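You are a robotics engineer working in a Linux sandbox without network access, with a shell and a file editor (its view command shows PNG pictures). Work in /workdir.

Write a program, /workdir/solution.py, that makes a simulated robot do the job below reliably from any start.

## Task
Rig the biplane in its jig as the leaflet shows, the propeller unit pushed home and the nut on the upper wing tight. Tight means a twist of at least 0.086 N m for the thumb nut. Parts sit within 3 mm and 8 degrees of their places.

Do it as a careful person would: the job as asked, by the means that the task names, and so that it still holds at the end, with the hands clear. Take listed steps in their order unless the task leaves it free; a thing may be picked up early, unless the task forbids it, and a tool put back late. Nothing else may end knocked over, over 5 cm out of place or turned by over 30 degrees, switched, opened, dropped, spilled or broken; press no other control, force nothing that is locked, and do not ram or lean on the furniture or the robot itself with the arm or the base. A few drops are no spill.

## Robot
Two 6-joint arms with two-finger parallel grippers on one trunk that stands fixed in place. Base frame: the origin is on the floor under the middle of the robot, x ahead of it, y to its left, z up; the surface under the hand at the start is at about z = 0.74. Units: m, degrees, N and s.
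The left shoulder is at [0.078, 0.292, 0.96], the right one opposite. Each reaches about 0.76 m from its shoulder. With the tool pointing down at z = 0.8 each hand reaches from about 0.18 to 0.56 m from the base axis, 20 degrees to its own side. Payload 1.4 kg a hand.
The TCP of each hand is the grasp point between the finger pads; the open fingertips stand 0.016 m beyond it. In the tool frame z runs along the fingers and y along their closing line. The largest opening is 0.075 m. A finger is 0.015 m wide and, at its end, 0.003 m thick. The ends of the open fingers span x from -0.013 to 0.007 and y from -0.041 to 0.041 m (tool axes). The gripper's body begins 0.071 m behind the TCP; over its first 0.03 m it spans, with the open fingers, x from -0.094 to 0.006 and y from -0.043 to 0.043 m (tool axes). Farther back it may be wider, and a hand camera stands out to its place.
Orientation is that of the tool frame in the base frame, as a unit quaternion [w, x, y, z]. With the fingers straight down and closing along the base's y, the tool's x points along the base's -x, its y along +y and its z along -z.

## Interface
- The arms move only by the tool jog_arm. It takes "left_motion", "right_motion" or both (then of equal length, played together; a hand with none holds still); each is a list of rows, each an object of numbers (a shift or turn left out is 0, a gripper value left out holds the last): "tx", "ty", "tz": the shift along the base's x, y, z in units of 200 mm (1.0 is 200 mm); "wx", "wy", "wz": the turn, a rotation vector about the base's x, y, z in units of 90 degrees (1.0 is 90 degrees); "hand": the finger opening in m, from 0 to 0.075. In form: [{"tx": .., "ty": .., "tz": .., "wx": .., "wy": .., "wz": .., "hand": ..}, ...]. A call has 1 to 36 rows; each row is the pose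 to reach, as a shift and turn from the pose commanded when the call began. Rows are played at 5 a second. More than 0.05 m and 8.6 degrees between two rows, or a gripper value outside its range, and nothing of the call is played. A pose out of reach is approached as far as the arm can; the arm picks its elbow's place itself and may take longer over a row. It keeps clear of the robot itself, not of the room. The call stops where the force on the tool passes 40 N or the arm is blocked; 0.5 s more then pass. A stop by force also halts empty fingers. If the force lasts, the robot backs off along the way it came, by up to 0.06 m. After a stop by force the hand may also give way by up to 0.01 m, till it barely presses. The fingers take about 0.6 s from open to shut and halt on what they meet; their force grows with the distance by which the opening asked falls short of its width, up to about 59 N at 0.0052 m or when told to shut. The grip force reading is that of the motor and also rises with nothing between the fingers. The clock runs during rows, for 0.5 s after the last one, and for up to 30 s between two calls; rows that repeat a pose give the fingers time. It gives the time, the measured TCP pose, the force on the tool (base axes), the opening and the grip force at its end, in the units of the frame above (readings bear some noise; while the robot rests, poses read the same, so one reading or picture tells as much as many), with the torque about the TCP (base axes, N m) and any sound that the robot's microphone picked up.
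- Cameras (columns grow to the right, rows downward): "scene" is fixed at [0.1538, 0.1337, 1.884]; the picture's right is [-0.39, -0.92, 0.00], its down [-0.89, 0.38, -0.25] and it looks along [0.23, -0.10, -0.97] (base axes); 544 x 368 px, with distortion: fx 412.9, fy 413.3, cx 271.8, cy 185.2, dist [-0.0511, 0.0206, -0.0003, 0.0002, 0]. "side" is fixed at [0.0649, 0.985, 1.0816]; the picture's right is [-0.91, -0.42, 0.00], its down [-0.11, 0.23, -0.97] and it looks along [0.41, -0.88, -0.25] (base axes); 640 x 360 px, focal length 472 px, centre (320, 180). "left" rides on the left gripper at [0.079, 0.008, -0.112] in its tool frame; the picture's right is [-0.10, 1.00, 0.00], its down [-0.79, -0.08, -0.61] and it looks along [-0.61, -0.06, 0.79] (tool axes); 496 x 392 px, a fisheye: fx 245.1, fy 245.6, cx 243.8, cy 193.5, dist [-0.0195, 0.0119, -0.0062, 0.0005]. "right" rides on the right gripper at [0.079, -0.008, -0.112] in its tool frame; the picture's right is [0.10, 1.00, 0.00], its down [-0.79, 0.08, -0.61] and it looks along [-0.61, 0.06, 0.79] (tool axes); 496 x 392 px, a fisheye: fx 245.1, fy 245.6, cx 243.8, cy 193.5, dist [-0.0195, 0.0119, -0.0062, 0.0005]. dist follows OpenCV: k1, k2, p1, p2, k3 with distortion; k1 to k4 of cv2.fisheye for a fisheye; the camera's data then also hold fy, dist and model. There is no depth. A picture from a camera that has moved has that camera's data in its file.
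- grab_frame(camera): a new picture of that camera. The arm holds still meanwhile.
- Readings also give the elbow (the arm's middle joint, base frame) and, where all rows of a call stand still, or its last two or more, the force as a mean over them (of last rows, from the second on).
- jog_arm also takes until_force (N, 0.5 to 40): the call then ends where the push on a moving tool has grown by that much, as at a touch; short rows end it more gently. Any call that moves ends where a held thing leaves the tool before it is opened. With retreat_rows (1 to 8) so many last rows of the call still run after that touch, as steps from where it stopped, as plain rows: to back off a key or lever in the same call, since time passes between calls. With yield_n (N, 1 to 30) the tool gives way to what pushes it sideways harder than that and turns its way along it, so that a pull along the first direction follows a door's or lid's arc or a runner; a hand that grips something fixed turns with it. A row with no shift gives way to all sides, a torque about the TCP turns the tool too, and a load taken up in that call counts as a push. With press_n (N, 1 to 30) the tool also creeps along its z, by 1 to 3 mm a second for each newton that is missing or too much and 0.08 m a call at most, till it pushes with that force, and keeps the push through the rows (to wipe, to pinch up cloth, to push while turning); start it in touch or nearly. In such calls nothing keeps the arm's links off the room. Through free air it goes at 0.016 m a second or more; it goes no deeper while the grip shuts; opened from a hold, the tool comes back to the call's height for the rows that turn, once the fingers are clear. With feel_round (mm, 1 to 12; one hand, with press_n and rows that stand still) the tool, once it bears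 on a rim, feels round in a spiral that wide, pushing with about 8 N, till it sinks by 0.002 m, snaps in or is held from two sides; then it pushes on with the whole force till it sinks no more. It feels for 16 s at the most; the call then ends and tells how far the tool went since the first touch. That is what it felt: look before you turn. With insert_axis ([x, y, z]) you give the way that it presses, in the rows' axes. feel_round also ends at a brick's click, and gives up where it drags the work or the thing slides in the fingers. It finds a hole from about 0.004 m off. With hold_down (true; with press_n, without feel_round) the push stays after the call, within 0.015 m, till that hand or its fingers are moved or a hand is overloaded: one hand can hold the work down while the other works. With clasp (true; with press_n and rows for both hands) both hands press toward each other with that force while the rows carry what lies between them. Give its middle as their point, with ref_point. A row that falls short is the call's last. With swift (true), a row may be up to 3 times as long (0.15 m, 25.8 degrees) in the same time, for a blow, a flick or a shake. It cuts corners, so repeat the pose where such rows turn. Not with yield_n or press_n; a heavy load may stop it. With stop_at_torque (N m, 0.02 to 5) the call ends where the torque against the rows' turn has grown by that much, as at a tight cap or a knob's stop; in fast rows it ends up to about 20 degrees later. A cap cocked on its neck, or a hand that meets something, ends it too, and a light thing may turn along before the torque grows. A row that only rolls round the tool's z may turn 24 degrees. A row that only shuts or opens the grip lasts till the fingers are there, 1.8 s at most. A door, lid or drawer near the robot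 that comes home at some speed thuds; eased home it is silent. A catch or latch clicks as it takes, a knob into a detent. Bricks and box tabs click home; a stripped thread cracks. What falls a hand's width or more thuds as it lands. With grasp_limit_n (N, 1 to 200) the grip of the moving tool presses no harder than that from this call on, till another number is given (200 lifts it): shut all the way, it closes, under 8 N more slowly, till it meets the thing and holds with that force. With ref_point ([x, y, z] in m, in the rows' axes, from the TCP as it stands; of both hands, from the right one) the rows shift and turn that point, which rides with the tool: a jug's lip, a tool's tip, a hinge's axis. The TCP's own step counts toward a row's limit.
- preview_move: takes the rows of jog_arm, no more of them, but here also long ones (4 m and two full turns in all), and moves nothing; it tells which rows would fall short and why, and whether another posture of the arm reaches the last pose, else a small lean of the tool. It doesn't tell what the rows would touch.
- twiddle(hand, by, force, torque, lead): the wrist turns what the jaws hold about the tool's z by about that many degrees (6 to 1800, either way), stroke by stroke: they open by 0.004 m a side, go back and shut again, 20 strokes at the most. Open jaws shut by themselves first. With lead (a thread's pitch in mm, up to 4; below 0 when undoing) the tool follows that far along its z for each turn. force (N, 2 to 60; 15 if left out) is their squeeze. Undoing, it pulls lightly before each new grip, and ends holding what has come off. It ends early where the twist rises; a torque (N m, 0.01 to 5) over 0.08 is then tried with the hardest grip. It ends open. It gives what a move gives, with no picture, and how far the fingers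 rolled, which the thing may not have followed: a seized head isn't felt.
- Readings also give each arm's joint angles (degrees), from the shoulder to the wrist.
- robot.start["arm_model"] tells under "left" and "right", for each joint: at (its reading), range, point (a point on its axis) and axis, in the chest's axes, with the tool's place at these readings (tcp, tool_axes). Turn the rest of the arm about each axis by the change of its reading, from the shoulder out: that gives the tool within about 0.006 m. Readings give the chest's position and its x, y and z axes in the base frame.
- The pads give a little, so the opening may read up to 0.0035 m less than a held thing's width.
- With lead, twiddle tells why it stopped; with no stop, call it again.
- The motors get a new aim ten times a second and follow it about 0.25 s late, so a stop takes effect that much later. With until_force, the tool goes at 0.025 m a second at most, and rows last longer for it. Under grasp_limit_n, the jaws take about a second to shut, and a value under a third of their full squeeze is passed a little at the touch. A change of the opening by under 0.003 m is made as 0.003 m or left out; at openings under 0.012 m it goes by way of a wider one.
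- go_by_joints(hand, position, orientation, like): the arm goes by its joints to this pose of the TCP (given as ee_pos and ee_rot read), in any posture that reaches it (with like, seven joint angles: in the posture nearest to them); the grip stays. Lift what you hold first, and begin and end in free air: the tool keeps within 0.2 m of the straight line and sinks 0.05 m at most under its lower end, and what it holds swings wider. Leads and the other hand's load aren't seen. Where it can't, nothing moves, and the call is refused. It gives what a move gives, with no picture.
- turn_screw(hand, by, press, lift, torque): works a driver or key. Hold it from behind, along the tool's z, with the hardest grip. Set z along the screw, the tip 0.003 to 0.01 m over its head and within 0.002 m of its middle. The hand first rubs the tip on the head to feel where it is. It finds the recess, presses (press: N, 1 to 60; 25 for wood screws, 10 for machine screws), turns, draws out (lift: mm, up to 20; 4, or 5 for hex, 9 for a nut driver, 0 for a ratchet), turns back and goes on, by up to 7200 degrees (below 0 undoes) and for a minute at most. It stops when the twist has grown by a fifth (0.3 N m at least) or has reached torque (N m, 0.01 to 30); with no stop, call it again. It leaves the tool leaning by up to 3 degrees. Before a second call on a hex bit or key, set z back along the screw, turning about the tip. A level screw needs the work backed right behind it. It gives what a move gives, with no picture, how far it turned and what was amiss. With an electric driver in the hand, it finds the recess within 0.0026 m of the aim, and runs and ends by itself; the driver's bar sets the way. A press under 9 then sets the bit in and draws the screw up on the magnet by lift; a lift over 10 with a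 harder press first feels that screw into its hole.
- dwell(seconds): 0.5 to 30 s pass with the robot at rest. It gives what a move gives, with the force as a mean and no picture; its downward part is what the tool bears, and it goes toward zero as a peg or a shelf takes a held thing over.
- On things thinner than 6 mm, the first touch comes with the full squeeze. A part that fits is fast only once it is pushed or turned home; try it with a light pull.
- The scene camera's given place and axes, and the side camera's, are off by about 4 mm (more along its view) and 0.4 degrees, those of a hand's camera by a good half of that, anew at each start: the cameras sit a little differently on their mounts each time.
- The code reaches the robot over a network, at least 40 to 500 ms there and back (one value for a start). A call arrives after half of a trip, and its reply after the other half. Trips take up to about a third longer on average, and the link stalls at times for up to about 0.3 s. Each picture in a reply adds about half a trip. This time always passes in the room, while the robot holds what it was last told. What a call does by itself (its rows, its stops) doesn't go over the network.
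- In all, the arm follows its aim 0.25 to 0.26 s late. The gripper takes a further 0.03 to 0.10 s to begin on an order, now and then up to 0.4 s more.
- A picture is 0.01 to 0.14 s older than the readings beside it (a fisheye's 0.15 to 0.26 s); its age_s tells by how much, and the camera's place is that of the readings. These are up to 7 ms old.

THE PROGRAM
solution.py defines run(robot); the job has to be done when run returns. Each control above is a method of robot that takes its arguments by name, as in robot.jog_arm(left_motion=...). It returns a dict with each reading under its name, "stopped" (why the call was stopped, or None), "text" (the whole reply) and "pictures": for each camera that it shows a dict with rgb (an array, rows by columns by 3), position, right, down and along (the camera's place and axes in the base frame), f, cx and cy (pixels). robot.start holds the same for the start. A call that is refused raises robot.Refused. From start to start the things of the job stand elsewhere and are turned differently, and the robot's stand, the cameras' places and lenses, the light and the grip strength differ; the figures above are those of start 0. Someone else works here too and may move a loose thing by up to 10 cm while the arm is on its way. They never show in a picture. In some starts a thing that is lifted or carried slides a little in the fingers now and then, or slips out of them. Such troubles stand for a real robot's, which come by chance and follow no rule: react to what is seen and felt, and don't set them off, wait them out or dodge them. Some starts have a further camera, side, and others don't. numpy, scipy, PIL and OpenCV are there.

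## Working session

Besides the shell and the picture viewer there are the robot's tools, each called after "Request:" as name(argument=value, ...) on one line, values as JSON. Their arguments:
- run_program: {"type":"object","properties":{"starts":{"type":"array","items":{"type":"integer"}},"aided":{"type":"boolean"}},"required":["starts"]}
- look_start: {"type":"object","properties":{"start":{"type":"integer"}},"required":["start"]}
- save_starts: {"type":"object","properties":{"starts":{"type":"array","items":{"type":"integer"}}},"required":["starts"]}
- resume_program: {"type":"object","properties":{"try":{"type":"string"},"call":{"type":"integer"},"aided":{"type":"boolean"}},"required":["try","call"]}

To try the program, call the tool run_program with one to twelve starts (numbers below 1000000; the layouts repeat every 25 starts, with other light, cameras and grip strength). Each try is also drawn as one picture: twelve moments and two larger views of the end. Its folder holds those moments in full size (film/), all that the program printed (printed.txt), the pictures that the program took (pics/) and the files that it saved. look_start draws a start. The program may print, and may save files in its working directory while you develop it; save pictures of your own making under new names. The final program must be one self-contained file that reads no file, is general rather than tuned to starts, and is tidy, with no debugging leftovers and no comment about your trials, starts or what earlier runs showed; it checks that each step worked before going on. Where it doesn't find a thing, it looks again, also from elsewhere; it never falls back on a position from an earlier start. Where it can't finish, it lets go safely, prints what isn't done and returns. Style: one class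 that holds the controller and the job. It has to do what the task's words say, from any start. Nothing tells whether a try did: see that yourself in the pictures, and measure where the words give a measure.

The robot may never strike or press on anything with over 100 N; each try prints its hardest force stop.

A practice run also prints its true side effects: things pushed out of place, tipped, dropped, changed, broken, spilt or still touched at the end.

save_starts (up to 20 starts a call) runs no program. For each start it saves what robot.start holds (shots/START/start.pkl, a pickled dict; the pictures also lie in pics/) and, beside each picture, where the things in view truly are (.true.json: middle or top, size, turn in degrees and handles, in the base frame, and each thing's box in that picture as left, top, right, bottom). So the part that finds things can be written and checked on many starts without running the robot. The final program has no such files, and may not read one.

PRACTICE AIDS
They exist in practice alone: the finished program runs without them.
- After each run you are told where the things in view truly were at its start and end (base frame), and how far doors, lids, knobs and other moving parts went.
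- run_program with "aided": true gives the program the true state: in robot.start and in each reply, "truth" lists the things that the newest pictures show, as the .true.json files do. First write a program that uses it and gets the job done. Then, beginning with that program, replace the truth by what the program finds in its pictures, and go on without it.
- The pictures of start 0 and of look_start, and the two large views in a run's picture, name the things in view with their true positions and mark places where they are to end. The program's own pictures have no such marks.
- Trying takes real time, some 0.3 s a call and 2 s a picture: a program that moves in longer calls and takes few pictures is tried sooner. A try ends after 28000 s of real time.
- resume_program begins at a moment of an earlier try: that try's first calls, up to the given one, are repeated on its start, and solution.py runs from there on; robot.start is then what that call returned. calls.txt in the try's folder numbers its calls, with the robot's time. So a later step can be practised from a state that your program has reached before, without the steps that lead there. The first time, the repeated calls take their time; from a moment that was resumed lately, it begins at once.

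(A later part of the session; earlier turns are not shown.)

```bash
cd /workdir; wc -l src/*.py
```

```text
   193 src/a_geometry.py
   270 src/b_models.py
   251 src/c_vision.py
    77 src/d_kit.py
   415 src/e_sense.py
   230 src/f_move.py
   594 src/g_hold.py
    77 src/g_nut.py
   275 src/h_job.py
   182 src/z_dev.py
  2564 total
```

```bash
cd /workdir; cat src/g_hold.py
```

```text
    # ---- fine moves

    def slide(self, hand, goal, pace=0.3):
        """Takes the tool to a pose in a straight line."""
        start = self.where(hand + " tool")
        way = difference(goal, start)
        shares = np.linspace(0, 1, int(norm(way[:3]) / 0.01) + 2)[1:]
        path = self.reach(hand, shifted(np.tile(start, (len(shares), 1, 1)), shares[:, None] * way))
        return self.glide(hand, np.clip(path, JOINT_LOW, JOINT_HIGH), pace)

    def nudge(self, hand, step):
        """Moves joints a little, each by a short pulse beyond its friction, and learns how strong that has to be."""
        arm, ways = self.arms[hand], np.sign(step)
        before, side = arm.q, ((ways > 0).astype(int), np.arange(6))
        self.send(hand, [before + ways * arm.pulses[side] + step / PULSE_GAIN, before + step + arm.bias])
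        moved = (arm.q - before) * ways
        change = 0.4 * (np.abs(step) - moved) / PULSE_GAIN + 0.15 * DEG * (moved < 0.04 * DEG)
        arm.pulses[side] = np.clip(arm.pulses[side] + np.abs(ways) * change, 0.5 * PULSE, 1.7 * PULSE)
        self.learn_creep(hand, (arm.q - before) * (step == 0))

    def correct(self, hand, goal, weights, tolerance, joints=range(6)):
        """Nudges the joints that promise most, unless the tool is at a pose already.  The weights rate a motion about the origin."""
        arm, frames = self.arms[hand], self.frames(hand)
        miss = weights @ lever(-frames[6, :3, 3]) @ difference(goal, frames[6])
        if norm(miss) < tolerance:
            return True
        slopes, choices = weights @ screws(frames), []
        sizes = (slopes**2).sum(0)
        for used in np.array(list(itertools.product(*((0, 1) if j in joints else (0,) for j in range(6))))[1:]):
            part = slopes * used
            step = np.linalg.solve(part.T @ part + np.diag(0.03 * sizes + 1e-7), part.T @ miss)
            choices.append((norm(miss - slopes @ step)**2 + sizes @ (used * SCATTER**2 + 0.03 * step**2), step))
        step = min(choices, key=lambda choice: choice[0])[1]
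        if np.abs(step).max() > 0.9 * DEG or step[1]:
            self.glide(hand, [arm.q + step], 0.3)
        else:
            self.nudge(hand, step)
        return False

    def settle(self, hand, goal, tolerance):
        """Takes the tool to a pose in a straight line and corrects what is left."""
        self.slide(hand, goal)
        weights = np.diag([1, 1, 1, 0.03, 0.03, 0.03]) @ lever(goal[:3, 3])
        return any(self.correct(hand, goal, weights, tolerance) for _ in range(5))

    # ---- choosing grips

    def grips(self, name, u):
        """Ways to hold a part, made from numbers between -1 and 1: the tool's poses in the part's frame, and what speaks against them."""
        sites = PARTS[name].sites
        centre, spread, yaw, count, width, slant, cost, roll = (np.array(column, float)[pick(u[:, 0], len(sites))] for column in zip(*sites))
        centre, depth, tilt = (centre + u[:, 1:4] * spread) * MM, 4.5 + 8.5 * u[:, 4], u[:, 5] * slant
        aligned = turned(Z, (yaw + 360 * pick(u[:, 6], count) / count) * DEG) @ turned(X, roll * DEG) @ turned(Y, np.pi * (1 + 0.8 * u[:, 7]))
        turn, axis = turned(Y, tilt * DEG) @ aligned, aligned[:, :3, 1]
        tool = pose(centre) @ turn @ pose(np.c_[2 - 0.15 * depth + 3 * u[:, 8], 0 * depth, -depth] * MM)
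        tip = depth + np.abs((turn[:, :3, 2] * axis).sum(1)) * width / 2
        cost = cost + 0.5 * (u[:, 1:4]**2 * (spread > 0)).sum(1) + (tilt / 9)**2 + (np.maximum(tip - 7, 0) / 4)**2 + 0.5 * u[:, 8]**2
        return Bag(tool=tool, centre=centre, axis=axis, width=width * MM, cost=np.where(tip < 13.5, cost, np.inf))

    def graspable(self, name, grips):
        """Which grips touch their part with the pads alone, with the jaws shut on it or open, and don't reach far over a sheet."""
        drawn = apply(grips.tool @ pose(-0.027 * Z), self.pieces[0].shape.skin * (X + Z))
        good = (grips.width > 5 * MM) | ~touches(self.shapes[name], drawn, 0).any(1)
        for piece in self.pieces:
            margin = 0.3 * piece.shape.spacing
            for extra in (margin + 0.8 * MM, 0.009)[:1 + abs(piece.jaw)] if piece.link == 6 else ():
                places = grips.tool[good] @ pose(np.multiply.outer(piece.jaw * (grips.width[good] / 2 + extra), Y))
                good[good] = ~touches(self.shapes[name], apply(places, piece.shape.skin), margin).any(1)
        return good

    def may_do(self, tools, widths, hands, terrain):
        """A quick test of poses of the tool: which are in reach of their hands and keep the gripper's corners off the terrain."""
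        good = tools[:, 2, 2] < 0.3
        for piece in (piece for piece in self.pieces if piece.link == 6):
            corners = piece.shape.corners + np.multiply.outer(piece.jaw * (widths[good, None] / 2 + 0.008), Y)
            points = corners @ tools[good, :3, :3].swapaxes(1, 2) + tools[good, None, :3, 3]
            good[good] = (points[..., 2] > height_at(terrain, points) - 0.5 * MM).all(1)
        for h, hand in enumerate(HANDS):
            k = good & (hands == h)
            good[k] = joint_room(self.reach(hand, tools[k])) > 0
        return good

    def rate(self, hand, tools, widths, end):
        """What speaks against having the tool at these poses at one end of a carry; 100 or more where it can't be done."""
        q, backed, risen = (self.reach(hand, t) for t in (tools, tools @ pose(-0.03 * Z), pose(end.rise) @ tools))
        room = np.minimum(leeway(q), leeway(risen))
        cost = end.care * (np.clip(9 - room / DEG, 0, 9) / 3)**2 + 1.5 * (1 + tools[:, 2, 2]) + 3 + 9 * (end.side * self.arms[hand].base[1, 3] < 0)
        free = np.minimum(room, joint_room(backed)) > 0
        free[free] = self.fits(hand, q[free], end.terrain, -6 * MM, widths[free], False)
        cost += 10 * ~free
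        for extra in (0, 0.016):
            widths = np.minimum(widths + extra, OPEN)
            free[free] = self.fits(hand, q[free], end.terrain, 1 * MM, widths[free], False, 0.5 * MM)
        free[free] = self.fits(hand, backed[free], end.terrain, 2.5 * MM, widths[free], False)
        cost += 100 * ~free
        for margin, floor in ((3 * MM, 1.7 * MM), (6 * MM, 3 * MM)):
            free[free] = self.fits(hand, q[free], end.terrain, margin, widths[free], False, floor)
            cost -= 1.5 * free
        return cost

    def carries(self, name, **ends):
        """Searches hands and grips that suit the start of a carry, its end or both, at any of their poses.  Gives all found, the best first."""
        shape, (axis, count, flips) = self.shapes[name], PARTS[name].symmetry
        pairs, idle = max([len(side.places) for side in ends.values()] + [1]), np.array([load in (None, name) for load in self.held()])
        u, found = self.rng.uniform(-1, 1, (25000, 19)), None
        for spread in (0.3, 0.2, 0.15, 0.1, 0.06, 0):
            c = self.grips(name, u)
            c.u, c.hand, c.pair, c.twin = u, pick(u[:, 9], 2), pick(u[:, 10], pairs), turned(axis, 2 * np.pi * pick(u[:, 11], count) / count)
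            if flips:
                flipped = turned(X, np.pi * pick(u[:, 12], 2) * (abs(self.where(name)[2, 2]) < 0.9))
                c.twin = pose(shape.middle) @ c.twin @ flipped @ pose(-shape.middle)
            c.start, c.end = np.tile(self.where(name), (len(u), 1, 1)), self.seat_of(name) @ c.twin
            c = subset(c, np.isfinite(c.cost) & idle[c.hand])
            for key, side in ends.items():
                places = side.places[c.pair % len(side.places)] @ (c.twin if key == "end" else np.eye(4))
                tilt = c.u[:, 16:19] if key == "end" else c.u[:, 13:16]
                askew = shifted(places @ pose(c.centre), np.c_[0 * tilt, tilt**3 * side.slack * DEG]) @ pose(-c.centre)
                if key == "end":
                    askew[:, 2, 3] += apply(places, shape.corners)[..., 2].min(1) - apply(askew, shape.corners)[..., 2].min(1)
                vars(c)[key], c.cost = askew, c.cost + 3 * (tilt**6).sum(1) * (side.slack > 0)
                c = subset(c, self.may_do(askew @ c.tool, c.width, c.hand, side.terrain))
            c = subset(c, slice(3000 if found is None and len(ends) < 2 else 1000))
            c = subset(c, self.graspable(name, c))
            for (h, hand), (key, side) in itertools.product(enumerate(HANDS), ends.items()):
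                k = c.hand == h
                c.cost[k] += self.rate(hand, vars(c)[key][k] @ c.tool[k], c.width[k], side)
            found = c if found is None else joined(c, found)
            found = subset(found, np.argsort(found.cost))
            if (found.cost < 2).sum() > 15 * np.sqrt(pairs):
                break
            u = self.rng.uniform(-1, 1, (6000 if (found.cost < 100).any() else 50000, 19))
            if len(found.cost):
                elite = found.u[np.argsort(found.cost + self.rng.uniform(0, 20 * spread, len(found.cost)))[:80]]
                mutants = np.clip(self.rng.choice(elite, 5000) + spread * self.rng.normal(size=(5000, 19)) * self.rng.random((5000, 1)) * 1.5, -1, 1)
                u[:5000] = np.where(self.rng.random(mutants.shape) < 0.05 + 0.5 * (np.arange(19) == 10), u[:5000], mutants)
        return subset(found, found.cost < 100)

    def varied(self, grips, count):
        """Some of the better grips, unlike each other."""
        cells = np.c_[grips.hand, grips.tool[:, :3, 2] / 0.2, grips.tool[:, :3, 0], grips.tool[:, :3, 3] / 0.008]
        grips = subset(grips, np.unique(np.rint(cells), axis=0, return_index=True)[1])
        return subset(grips, np.argsort(grips.cost + self.rng.uniform(0, 3, len(grips.cost)))[:count])

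    def passes(self, givers, takers):
        """What speaks against passing a part from each of some grips to each of some others, mostly how near the grippers come."""
        def skins(grips):
            return np.concatenate([apply(grips.tool @ pose(np.multiply.outer(piece.jaw * (grips.width / 2 + extra), Y)), piece.shape.skin[::2])
                                   for piece in self.pieces if piece.link == 6 for extra in (0, 0.008)[:1 + abs(piece.jaw)]], 1)

        gaps, others = 0.02 * ((givers.hand[:, None] != takers.hand) & (givers.tool[:, :3, 2] @ takers.tool[:, :3, 2].T < 0.3)), skins(takers)
        for row, points in zip(gaps, skins(givers)):
            tree = cKDTree(points)
            for some in (slice(None, None, 12), slice(None)):
                k = row > 0.009
                row[k] = np.minimum(tree.query(others[k, some], distance_upper_bound=0.02)[0], 0.02).min(1)
        return np.where(gaps > 0.009, PASS + ((0.02 - gaps) / 0.006)**2, np.inf)

    def meeting(self, carry):
        """A posture in which one hand can offer its part to the other for some grip, if there is one."""
        n, terrain, taker = 12000, self.terrain(), HANDS[carry.hand]
        giver, turns = OTHER[taker], Rotation.from_quat(self.rng.normal(size=(n, 4))).as_rotvec()
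        places = self.where("jig") @ pose(self.rng.uniform((-0.11, -0.24, 0.1), (0.06, 0.24, 0.26), (n, 3)), turns)
        q = [self.reach(hand, tools @ pose(-back * Z))
             for hand, tools in ((giver, self.tool_for(giver, places)), (taker, places @ carry.tool)) for back in (0, 0.03)]
        room = np.min([leeway(postures) for postures in q], 0)
        costs = (np.maximum(20 - room / DEG, 0) / 4)**2 + 10 * places[:, 2, 3] + 20 * height_at(terrain, places[:, :3, 3], 0.03)
        k = np.flatnonzero(room > 6 * DEG)
        k = k[np.argsort(costs[k])][:80]
        k = k[self.fits(giver, q[0][k], terrain, 0.02) & self.fits(giver, q[1][k], terrain, 0.02) & self.fits(taker, q[3][k], terrain, 0.02)]
        return next((q[0][i] for i in k[:8] if self.apart(taker, q[3][[i]], 0.012, q[0][i], min(carry.width + 0.016, OPEN))[0]), None)

    def relay(self, name, start, end):
        """Plans to pass a part from hand to hand, once or twice, till the grip suits its seat.  Gives the next step, if any."""
        lasts, middles = self.varied(self.carries(name, end=end), 160), self.varied(self.carries(name), 120)
        middles.cost += (self.passes(middles, subset(lasts, slice(40))) + lasts.cost[:40]).min(1, initial=np.inf)
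        onward, giver = joined(lasts, middles), self.holder(name)
        if not giver:
            firsts = self.varied(self.carries(name, start=start), 100)
            totals = firsts.cost + (self.passes(firsts, onward) + onward.cost).min(1, initial=np.inf)
            return [Bag(**vars(subset(firsts, i)), total=totals[i], goal="hand") for i in np.argsort(totals)[:1] if totals[i] < 100]
        held = Bag(hand=np.array([HANDS.index(giver)]), width=np.array([self.arms[giver].width]), tool=self.tool_for(giver, pose())[None])
        totals = self.passes(held, onward)[0] + onward.cost
        for i in np.argsort(totals)[:min((totals < 100).sum(), 12)]:
            carry = Bag(**vars(subset(onward, i)), total=totals[i], goal="seat" if i < len(lasts.cost) else "hand")
            carry.meeting = self.meeting(carry)
            if carry.meeting is not None:
                return [carry]
        return []

    def stopovers(self, name, terrain):
        """Places where a part can wait for another grip: upright or, if it isn't upright now, also on its sides."""
        part = PARTS[name]
        sides = [up for up in part.ups if np.dot(up, part.ups[0]) < 0.5 and self.where(name)[2, :3] @ part.ups[0] < 0.5]
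        return np.concatenate([self.spots(name, terrain, up)[:60 // (1 + len(sides))] for up in part.ups[:1] + sides])

    def spots(self, name, terrain, up):
        """Free places on the bench or the rack where a part can lie with some side up."""
        n, shape, standing = 4000, self.shapes[name], upright(up)
        points = apply(standing, shape.skin)
        feet = points[points[:, 2] < points[:, 2].min() + 1.5 * MM]
        spots = self.rng.uniform((-0.14, -0.45, 0), (0.2, 0.3, 0), (n, 3)) - points[:, 2].min() * Z
        places = self.where("jig") @ pose(spots, self.rng.uniform(-np.pi, np.pi, (n, 1)) * Z)
        soles, level = apply(places, feet), self.where("bench")[2, 3]
        around = np.stack([height_at(terrain, soles + 0.007 * step) for step in (X, -X, Y, -Y)], -1) - level
        on_bench = apply(inverse(self.where("bench")), soles)[..., 0].min(1) > self.shapes["bench"].corners[:, 0].min() + 0.014
        good = on_bench & (np.ptp(around, axis=2).max(1) < 1.5 * MM) & (around.min((1, 2)) > -2 * MM) & (around.max((1, 2)) < 6.5 * MM)
        places, lift = places[good], around[good].max((1, 2))
        places[:, 2, 3] += lift
        body = apply(places, points)
        clear = (np.maximum(body[..., 2] - 2 * MM, (level + lift + 1.5 * MM)[:, None]) > height_at(terrain, body, 0.014)).all(1)
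        places = (places[clear] @ standing)[:60]
        if PARTS[name].holder == "rack":
            spots = self.rng.uniform((0, -8, 14.8), (170, 8, 14.8), (200, 3)) * MM
            racked = self.where("rack") @ pose(spots, self.rng.normal(size=(200, 1)) * 5 * DEG * Z)
            body = apply(racked, shape.skin)
< truncated lines 217-341 >
... 3000, self.arms[hand].load
        shape, terrain = self.shapes[name], self.terrain()
        self.clear(hand)
        for up in sorted(PARTS[name].ups, key=lambda up: -self.where(name)[2, :3] @ up):
            spots = self.spots(name, terrain, up)
            if not len(spots):
                continue
            spots, tilts = self.rng.choice(spots, n), unit(self.rng.normal(size=(n, 3)) * (X + Y)) * np.linspace(0, 1.15, n)[:, None]**2
            places = shifted(spots @ pose(shape.middle), np.c_[0 * tilts, tilts]) @ pose(-shape.middle)
            places[:, 2, 3] += apply(spots, shape.corners)[..., 2].min(1) - apply(places, shape.corners)[..., 2].min(1)
            for place in places[self.allows(hand, places, 2.5 * MM)][:4]:
                self.arms[hand].grip.end = inverse(self.where("jig")) @ place
                if self.put_down(hand):
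                    return
        raise RuntimeError(f"there is no room to put the {name} down")

    # ---- pushing

    def levers(self, hand, point, way):
        """How far a point that rides with a hand goes some way with each joint."""
        return way @ (lever(point) @ screws(self.frames(hand)))[:3]

    def relax(self, hand):
        self.send(hand, [self.arms[hand].q + self.arms[hand].bias])

    def swing(self, hand, point, drop, force):
        """Lowers a point by the shoulder alone till it has sunk so far or is met with a force."""
        arm = self.arms[hand]
        start, levers, lead = arm.q, self.levers(hand, point, -Z), arm.band[1]
        while levers @ (arm.q - start) < drop and start[1] + lead - arm.q[1] < arm.band[1] + 0.8 * DEG + force * levers[1] / STIFFNESS[1]:
            if not self.send(hand, [start + arm.bias + np.eye(6)[1] * (lead + step * DEG) for step in (0.1, 0.2, 0.3, 0.3)]):
                break
            lead += 0.3 * DEG
            log("  swing lead %.2f" % (lead / DEG), (arm.q - start) / DEG, "sunk %.2f" % (levers @ (arm.q - start) / MM))

    def push(self, hand, point, force, shake=0):
        """Pushes at a point with a force, while the turret and the wrist tremble if asked to, and keeps pushing."""
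        arm, levers = self.arms[hand], self.levers(hand, point, unit(force))
        goal = arm.q + arm.bias + norm(force) * levers / STIFFNESS + np.eye(6)[1] * arm.band * -unit(force)[2]
        beats = np.sign(np.sin(np.outer(np.arange(24) + 0.5, [np.pi, 0, 0, np.pi / 2, np.pi, np.pi / 3])))
        trembles = shake * beats * PULSE * np.minimum(np.linspace(0.8, 2.5, 24), 1.3)[:, None]
        self.send(hand, list(np.linspace(arm.command, goal, 5)[1:]) + list(goal + trembles)[:24 * (shake > 0)] + [goal])

    def guard(self, hand, name):
        """Holds shut fingers just over the plane, so that it can't tip when a part is pushed in, with their camera on the seat."""
        n, seat, other, terrain = 40000, SEATS[name], OTHER[hand], self.terrain()
        pivot, patches = seat.seesaw[0], self.rng.choice(seat.seesaw[1:].reshape(-1, 2, 3), n)
        spots, leans = self.rng.uniform(patches[:, 0], patches[:, 1]), np.c_[self.rng.uniform(-75, 75, (n, 2)), np.zeros(n)] * DEG
        tools = pose(turn=leans) @ turned(Z, self.rng.uniform(-np.pi, np.pi, n)) @ turned(Y, np.pi)
        tips = apply(tools, FINGERTIP)
        tools[:, :3, 3] = spots - tips[np.arange(n), tips[..., 2].argmin(1)] + 1.3 * MM * Z
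        places = self.where(seat.on) @ tools
        q, above, high = (self.reach(hand, pose(lift * Z) @ places) for lift in (0, 0.003, 0.015))
        k = np.flatnonzero((np.minimum(joint_room(q), joint_room(high)) > 5 * DEG) & (norm(leans) < 78 * DEG))
        k = k[self.fits(hand, above[k], terrain, 5 * MM, 0, floor=2 * MM)]
        meetings, candidates = ((q, None), (high, None), (q, self.reach(other, self.aim(other, 0)))), k
        for gap in (0.018, 0.012, 0.007):
            k = candidates
            for postures, other_q in meetings:
                k = k[self.apart(hand, postures[k], gap, other_q, 0)]
            if len(k) > 8:
                break
        outward = unit((seat.at - pivot) * (X + Y))
        ratios = (seat.at - pivot) @ outward / ((pivot - spots[k]) @ outward)
        twists = screws(self.frames(hand, q[k]))
        levers = twists[:, 2] + np.cross(twists[:, 3:].swapaxes(1, 2), apply(self.where(seat.on), spots[k])[:, None])[..., 2]
        gives = ratios * (1.3 * MM + 4 * ratios * (levers**2 / STIFFNESS).sum(1))
        firm = np.argsort(gives * self.rng.uniform(1, 2.5, len(k)))[:40]
        costs = self.doubts_from(hand, q[k[firm]], self.mouth(name), [name], seat.on) + 0.12 * gives[firm]
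        log("guard", len(k), np.sort(costs)[:3] / MM, gives[firm][np.argsort(costs)][:3] / MM)
        best = next((i for i in k[firm][np.argsort(costs)][:4] if self.travel(hand, high[i], 0)), None)
        if best is None:
            return False
        for lift in (0.008, 0):
            self.look(hand)
            self.settle(hand, pose(lift * Z) @ self.where(seat.on) @ tools[best], 1.2 * MM + lift)
        log("guarding at", spots[best] / MM, "lean", leans[best] / DEG, mmdeg(difference(self.where(hand + " tool"), self.where(seat.on) @ tools[best])))
        return True

    def press(self, name, spot, force):
        """Pushes a part home at a spot of it, with the tips or the back of shut fingers.  Gives whether they could get there."""
        n, terrain, way = 9000, self.terrain(), SEATS[name].way
        faces, leans = self.rng.integers(len(FINGER_FACES), size=n), np.c_[self.rng.uniform(-1, 1, (n, 2)), np.zeros(n)]
        touches, limits = np.array([upright(normal) @ pose(np.multiply(place, -MM)) for place, normal, _ in FINGER_FACES]), np.array([face[2] for face in FINGER_FACES])
        tools = (pose(spot) @ inverse(upright(way)) @ pose(turn=leans * limits[faces, None] * DEG)
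                 @ turned(Z, self.rng.uniform(-np.pi, np.pi, n)) @ touches[faces])
        for hand in (hand for hand in self.nearer(self.middle(name)) if not self.arms[hand].load):
            q, near, far = (self.reach(hand, self.where(name) @ pose(-back * way) @ tools) for back in (0, 0.007, 0.018))
            k = np.flatnonzero(np.minimum(joint_room(q), joint_room(far)) > 6 * DEG)
            k = k[self.fits(hand, near[k], terrain, 2 * MM, 0) & self.fits(hand, far[k], terrain, 7 * MM, 0)]
            k = k[np.argsort(norm(leans[k]) + 1.5 * (faces[k] > 0))][:4]
            best = next((i for i in k if self.clear(hand) and self.travel(hand, far[i], 0)), None)
            if best is None:
                continue
            log("press", hand, faces[best], leans[best], q[best] / DEG)
            for back in (0.012, 0.003):
                self.look(hand)
                self.settle(hand, self.where(name) @ pose(-back * way) @ tools[best], 0.4 * MM + 0.15 * back)
            self.slide(hand, self.seat_of(name) @ pose(1 * MM * way) @ tools[best])
            point, heading = apply(self.where(name), spot), self.seat_of(name)[:3, :3] @ unit(way - 0.1 * Z)
            self.push(hand, point, min(force, 0.03 / (self.levers(hand, point, heading)**2 / STIFFNESS).sum()) * heading)
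            self.relax(hand)
            self.slide(hand, self.seat_of(name) @ pose(-0.018 * way) @ tools[best])
            self.put(name, self.seat_of(name), six(1.5, 2))
            return True
        return False

    def lift(self, hand, shift=0.025 * Z):
        self.slide(hand, pose(shift) @ self.where(hand + " tool"))

    def way_out(self, name):
        """The shift that gets a part clear: out of its seat if it is in there, else upward."""
        seat = SEATS[name]
        if norm(np.cross(self.gaps(name), seat.way)).max() < 6 * MM and abs(self.height(name)) < seat.depth + 1 * MM:
            return -self.seat_of(name)[:3, :3] @ seat.way * (seat.depth - self.height(name) + 0.012)
        return 0.025 * Z

    # ---- fitting

    def aim(self, hand, lift):
        """The pose of the tool that has the part which it holds so far before its seat, as that was while at rest."""
        arm = self.arms[hand]
        return self.tool_for(hand, self.where("jig") @ arm.grip.seat @ pose(-lift * SEATS[arm.load].way) @ arm.grip.end)

    def note_seat(self, hand):
        self.arms[hand].grip.seat = inverse(self.where("jig")) @ self.seat_of(self.arms[hand].load)

    def mouth(self, name):
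        seat = SEATS[name]
        return apply(self.seat_of(name), seat.keys.mean(0) - seat.depth * seat.way)

    def gaps(self, name):
        """How far each of a part's key points is from its place, in the seat's axes."""
        return apply(inverse(self.seat_of(name)) @ self.where(name), SEATS[name].keys) - SEATS[name].keys

    def height(self, name):
        return -self.gaps(name).mean(0) @ SEATS[name].way

    def is_within(self, name, height, aside=2 * MM):
        """Whether a part is in line with its seat and at most so far short of it."""
        gaps, way = self.gaps(name), SEATS[name].way
        return norm(np.cross(gaps, way)).max() < aside and -2 * MM < self.height(name) < height

    def is_home(self, name, slack=1 * MM):
        """Whether a part is as far in its seat as it goes when let go, give or take a slack."""
        seat, tilt = SEATS[name], norm(self.seat_of(name)[:3, 2] - self.where(name)[:3, 2])
        if name == "nut":
            return norm(self.gaps(name)[0, :2]) < 1 * MM + slack and self.height(name) < seat.rest + slack and tilt < 12 * DEG
        if name == "propeller":
            return self.is_within(name, seat.gate, 2 * MM + slack) and tilt < 12 * DEG
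        return self.is_within(name, seat.rest + slack) and (-self.gaps(name) @ seat.way).max() < seat.rest + 1.4 * slack and tilt < 6.5 * DEG

    def is_level(self):
        """Whether the plane rests in its jig."""
        return all(self.is_home(name) for name in itertools.takewhile(self.fitted.__contains__, PLANE))

    def look_twice(self, hand):
        return [self.look(hand), self.look(OTHER[hand])]

    def entry(self, hand):
        """How the tool moves about the origin when the part in it goes one unit toward its seat by the fewest joints."""
        name, twists = self.arms[hand].load, screws(self.frames(hand))
        way, moves = self.seat_of(name)[:3, :3] @ SEATS[name].way, lever(self.mouth(name)) @ twists
        if SEATS[name].way[2]:
            return twists[:, 1] / (way @ moves[:3, 1])
        return twists[:, [0, 3]] @ np.linalg.solve(moves[:2, [0, 3]], way[:2])

    def line_up(self, hand, tolerance):
        """Nudges a part, under both cameras, to where its entry leads into its seat's mouth."""
        name = self.arms[hand].load
        seat = SEATS[name]
        for attempt in range(24):
            shots = self.look_twice(hand)
            if not self.is_level() or self.belie(shots, name) or self.belie(shots, seat.on) or self.doubt(name, seat.on) > 3 * MM:
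                self.show(name, "ABORT level %d belied %d %d" % (self.is_level(), self.belie(shots, name), self.belie(shots, seat.on)))
                return False
            self.note_seat(hand)
            way, keys = self.seat_of(name)[:3, :3] @ seat.way, apply(self.where(name), seat.keys)
            moves, entry, tool = np.array([lever(key)[:3] for key in keys]), self.entry(hand), self.where(hand + " tool")
            aside = np.vstack((np.eye(3) - np.outer(way, way)) @ moves) / np.sqrt(len(keys))
            weights = np.vstack([aside, 0.012 * np.eye(6)[3:]]) @ (np.eye(6) - np.outer(entry, way @ moves.mean(0)))
            goal, hover = self.aim(hand, seat.depth), self.height(name) - seat.depth
            self.show(name, "miss %.2f" % (norm(weights @ lever(-tool[:3, 3]) @ difference(goal, tool)) / MM))
            if seat.way[2] and 7.5 * MM < hover < 17 * MM:
                before = self.arms[hand].q
                self.swing(hand, self.mouth(name), hover - 6.5 * MM, 0)
                self.relax(hand)
                self.learn_creep(hand, (self.arms[hand].q - before) * np.eye(6)[2])
            elif not 1 * MM < hover < 7.5 * MM:
                self.slide(hand, shifted(goal, lever(goal[:3, 3]) @ entry * -MM * (10 if seat.way[2] and hover > 5 * MM else 4.5)))
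            elif self.correct(hand, goal, weights, tolerance * (1 + attempt / 12), (0, 2, 3, 4, 5)):
                return True
        return False

    def watch(self, hand, name):
        """Brings a hand's camera to where it sees a part meet its seat."""
        return any(self.view(hand, self.mouth(name), [name], reference=SEATS[name].on, distances=(far, far + 0.1)) for far in (0.12, 0.22, 0.32))

    def edge_on(self, hand, height):
        """Nudges the part in a hand along its entry till it is only so far short of its seat."""
        name = self.arms[hand].load
        weights = np.diag([1, 1, 0, 0, 0, 0]) @ lever(self.mouth(name))
        for _ in range(int((self.height(name) - height) / (1.5 * MM)) + 2):
            if self.height(name) > height:
                self.correct(hand, self.aim(hand, max(self.height(name) - 2 * MM, height - 0.5 * MM)), weights, 0, (0, 3))
                self.show(name, "edging")

    def work_in(self, hand, force):
        """Shakes the part in a hand while pushing it toward its seat."""
        name = self.arms[hand].load
        self.push(hand, apply(self.where(name), SEATS[name].keys.mean(0)), force * self.seat_of(name)[:3, :3] @ SEATS[name].way, 1)
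        self.relax(hand)
        self.look_twice(hand)
        self.show(name, "shaken")

    def move_in(self, hand, goal):
        self.slide(hand, goal)
        self.look_twice(hand)
        self.show(self.arms[hand].load, "lowered")

    def insert(self, hand):
        """Takes the part in a hand into its seat.  Gives whether it is in far enough to be let go."""
        name = self.arms[hand].load
        seat = SEATS[name]
        inside = seat.depth - 2 * MM
        for attempt in range(6):
            if attempt:
                self.slide(hand, self.aim(hand, seat.depth + 0.007))
            if not self.line_up(hand, seat.play):
                continue
            if seat.way[2]:
                self.swing(hand, self.mouth(name), self.height(name) - inside + 0.5 * MM, 1)
            else:
                self.edge_on(hand, inside - 0.5 * MM)
            self.relax(hand)
            self.look_twice(hand)
            self.show(name, "swung")
            if not self.is_within(name, inside):
                self.work_in(hand, 1.5)
            if self.is_within(name, inside):
                break
        else:
            return False
        self.checkpoint("entered " + name)
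        for force in (0, 2, 0, 3, 0, 4, 0):
            if self.is_within(name, seat.rest) or not self.is_level():
                break
            if force:
                self.work_in(hand, force)
            else:
                self.move_in(hand, pose(-0.7 * MM * Z) @ self.aim(hand, 0))
            if not self.is_level():
                self.move_in(hand, self.aim(hand, max(self.height(name), 0)))
        return self.is_within(name, seat.gate, 3 * MM)
```

```bash
cd /workdir; sed -n 215,343p src/g_hold.py
```

```text
            racked = self.where("rack") @ pose(spots, self.rng.normal(size=(200, 1)) * 5 * DEG * Z)
            body = apply(racked, shape.skin)
            places = np.concatenate([racked[(height_at(terrain, body, 0.01) < body[..., 2] + 1.5 * MM).all(1)][:30], places[:10]])
        return places

    def seat_of(self, name):
        on = SEATS[name].on
        return (self.where(on) if on in self.fitted + ["jig"] else self.seat_of(on)) @ pose(SEATS[name].at)

    def in_the_way(self, name, of):
        """Whether a part lies where another is to go."""
        points, there = apply(self.where(name), self.shapes[name].skin), apply(self.seat_of(of), self.shapes[of].skin)
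        gaps, nearest = cKDTree(there[:, :2]).query(points[:, :2])
        return ((gaps < 0.03) & (points[:, 2] > there[nearest, 2] - 0.022)).any()

    def plan(self, name, early=False):
        """Chooses a carry that takes a part to its seat or else to a spot or a hand from where that can be done.

        Early, it reckons with the parts that are to be fitted before this one."""
        part, seat, goal = PARTS[name], SEATS[name], self.seat_of(name)
        first = [other for other in list(PARTS)[:list(PARTS).index(name)] if other not in self.fitted and early]
        seated = [(self.shapes[other], self.seat_of(other)) for other in first]
        now, later = self.terrain(name), self.terrain(name, *first, extra=seated)

        def end(places, terrain, slack=part.slack, rise=0.025 * Z, care=0.4, side=0):
            return Bag(places=places.reshape(-1, 4, 4), terrain=terrain, slack=slack, rise=rise, care=care, side=side)

        last, choices = end(goal, later, seat.slack, -goal[:3, :3] @ seat.way * (seat.depth + 0.012), 1, seat.at[1]), []
        if not self.holder(name) and not any(self.in_the_way(name, other) for other in first):
            direct = self.carries(name, start=end(self.where(name), later), end=last)
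            choices += [Bag(**vars(subset(direct, 0)), total=direct.cost[0], goal="seat")] if len(direct.cost) else []
        if choices and choices[0].total < 6:
            return choices[0]
        if part.holder:
            choices += self.relay(name, end(self.where(name), now), last)
        elif not self.holder(name) and len(spots := self.stopovers(name, self.terrain(name, extra=seated))):
            onward = 40 + 3 * norm(rotvec(spots @ inverse(goal)))
            ups = self.carries(name, start=end(spots, later), end=last)
            np.minimum.at(onward, ups.pair, ups.cost)
            for good in (np.flatnonzero(onward < onward.min() + 4), np.arange(len(spots))):
                downs = self.carries(name, start=end(self.where(name), now), end=end(spots[good], now))
                if len(downs.cost):
                    totals = 0.6 * downs.cost + onward[good[downs.pair]] + 2
                    choices.append(Bag(**vars(subset(downs, totals.argmin())), total=totals.min(), goal="spot"))
                    break
        return min(choices, key=lambda choice: choice.total, default=None)

    # ---- holding

    def take(self, name, carry):
        """Grips a part and lifts it, or takes it from the other hand.  Gives whether it is in the hand."""
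        hand, giver, way_out = HANDS[carry.hand], self.holder(name), self.way_out(name)
        arm, grip, opening = self.arms[hand], inverse(self.where(name)) @ carry.start @ carry.tool, min(carry.width + 0.016, OPEN)
        if not self.clear(giver or hand) or giver and not self.travel(giver, carry.meeting):
            return False
        if giver:
            self.look(giver)
        if not self.travel(hand, self.reach(hand, self.where(name) @ grip @ pose(-0.03 * Z)), opening):
            return False
        for back, tolerance in ((0.016, 2 * MM), (0, 1.2 * MM)):
            seen, goal = self.sees(self.look(hand), name), self.where(name) @ grip @ pose(-back * Z)
            if not seen or not self.settle(hand, goal, tolerance) and norm(difference(goal, self.where(hand + " tool"))[:3]) > 3 * tolerance:
                self.withdraw(hand)
                return False
        self.look(hand)
        if giver:
            self.arms[giver].load = None
        self.send(hand, [arm.command] * 7, 0, grasp_limit_n=SQUEEZE)
        if not max(carry.width - 0.006, 0.0003) < arm.width < carry.width + 0.004:
            if giver:
                self.arms[giver].load = name
            self.withdraw(hand, opening)
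            self.loosen(name, six(3, 5))
            return False
        tool = self.where(hand + " tool")
        held = inverse(tool) @ self.where(name)
        centre, askew = apply(held, carry.centre), np.cross(held[:3, :3] @ carry.axis, carry.tool[:3, :3].T @ carry.axis)
        end = inverse(self.where("jig") if carry.goal == "spot" else self.seat_of(name)) @ carry.end @ inverse(carry.twin)
        arm.load, arm.grip = name, Bag(width=arm.width, open=opening, end=end, tries=2 * (carry.goal != "seat"))
        self.put(name, tool @ pose(centre * (X + Z), askew) @ pose(-centre) @ held @ inverse(carry.twin), six(1, 2), hand + " tool")
        if giver:
            self.withdraw(giver, self.arms[giver].grip.open)
            self.look(giver)
        else:
            self.lift(hand, way_out)
        self.look(hand)
        return True

    def withdraw(self, hand, opening=None):
        """Opens the jaws, if asked to, and draws the hand back along its fingers."""
        if opening:
            self.send(hand, [self.arms[hand].q + self.arms[hand].bias] * 3, opening)
        self.slide(hand, self.where(hand + " tool") @ pose(-0.03 * Z))

    def tool_for(self, hand, place):
        """The pose of the tool that has the part which it holds at a pose."""
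        return place @ inverse(self.where(self.arms[hand].load)) @ self.where(hand + " tool")

    def let_go(self, hand, sigmas):
        """Opens the jaws and draws back from the part, which may settle by so much."""
        arm = self.arms[hand]
        name, arm.load = arm.load, None
        self.put(name, self.where(name), sigmas)
        self.withdraw(hand, arm.grip.open)

    def put_down(self, hand):
        """Stands the part in a hand on the spot that was planned for it.  Gives whether it could get there."""
        name, place = self.arms[hand].load, self.where("jig") @ self.arms[hand].grip.end
        if not self.allows(hand, place) or not self.travel(hand, self.reach(hand, pose(0.025 * Z) @ self.tool_for(hand, place))):
            return False
        self.look(hand)
        self.settle(hand, self.tool_for(hand, pose(0.5 * MM * Z) @ place), 1.5 * MM)
        self.let_go(hand, six(2, 2 + PARTS[name].slack / 3))
        self.look(hand)
        self.unsure.add(name)
        return True

    def allows(self, hand, places, margin=0):
        """Whether a hand, as it now holds its part, can bring it to one pose or to each of many and let go there."""
        arm, tools = self.arms[hand], self.tool_for(hand, places).reshape(-1, 4, 4)
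        good = joint_room(self.reach(hand, pose(0.02 * Z) @ tools)) > 0
        good[good] = self.fits(hand, self.reach(hand, tools[good]), self.terrain(), margin - 1 * MM, arm.width + 0.008, False, margin - 1 * MM)
        return good

    def set_aside(self, hand):
        """Lays the part in a hand on a free spot, as nearly level as its grip allows."""
        n, name = 3000, self.arms[hand].load
        shape, terrain = self.shapes[name], self.terrain()
        self.clear(hand)
```

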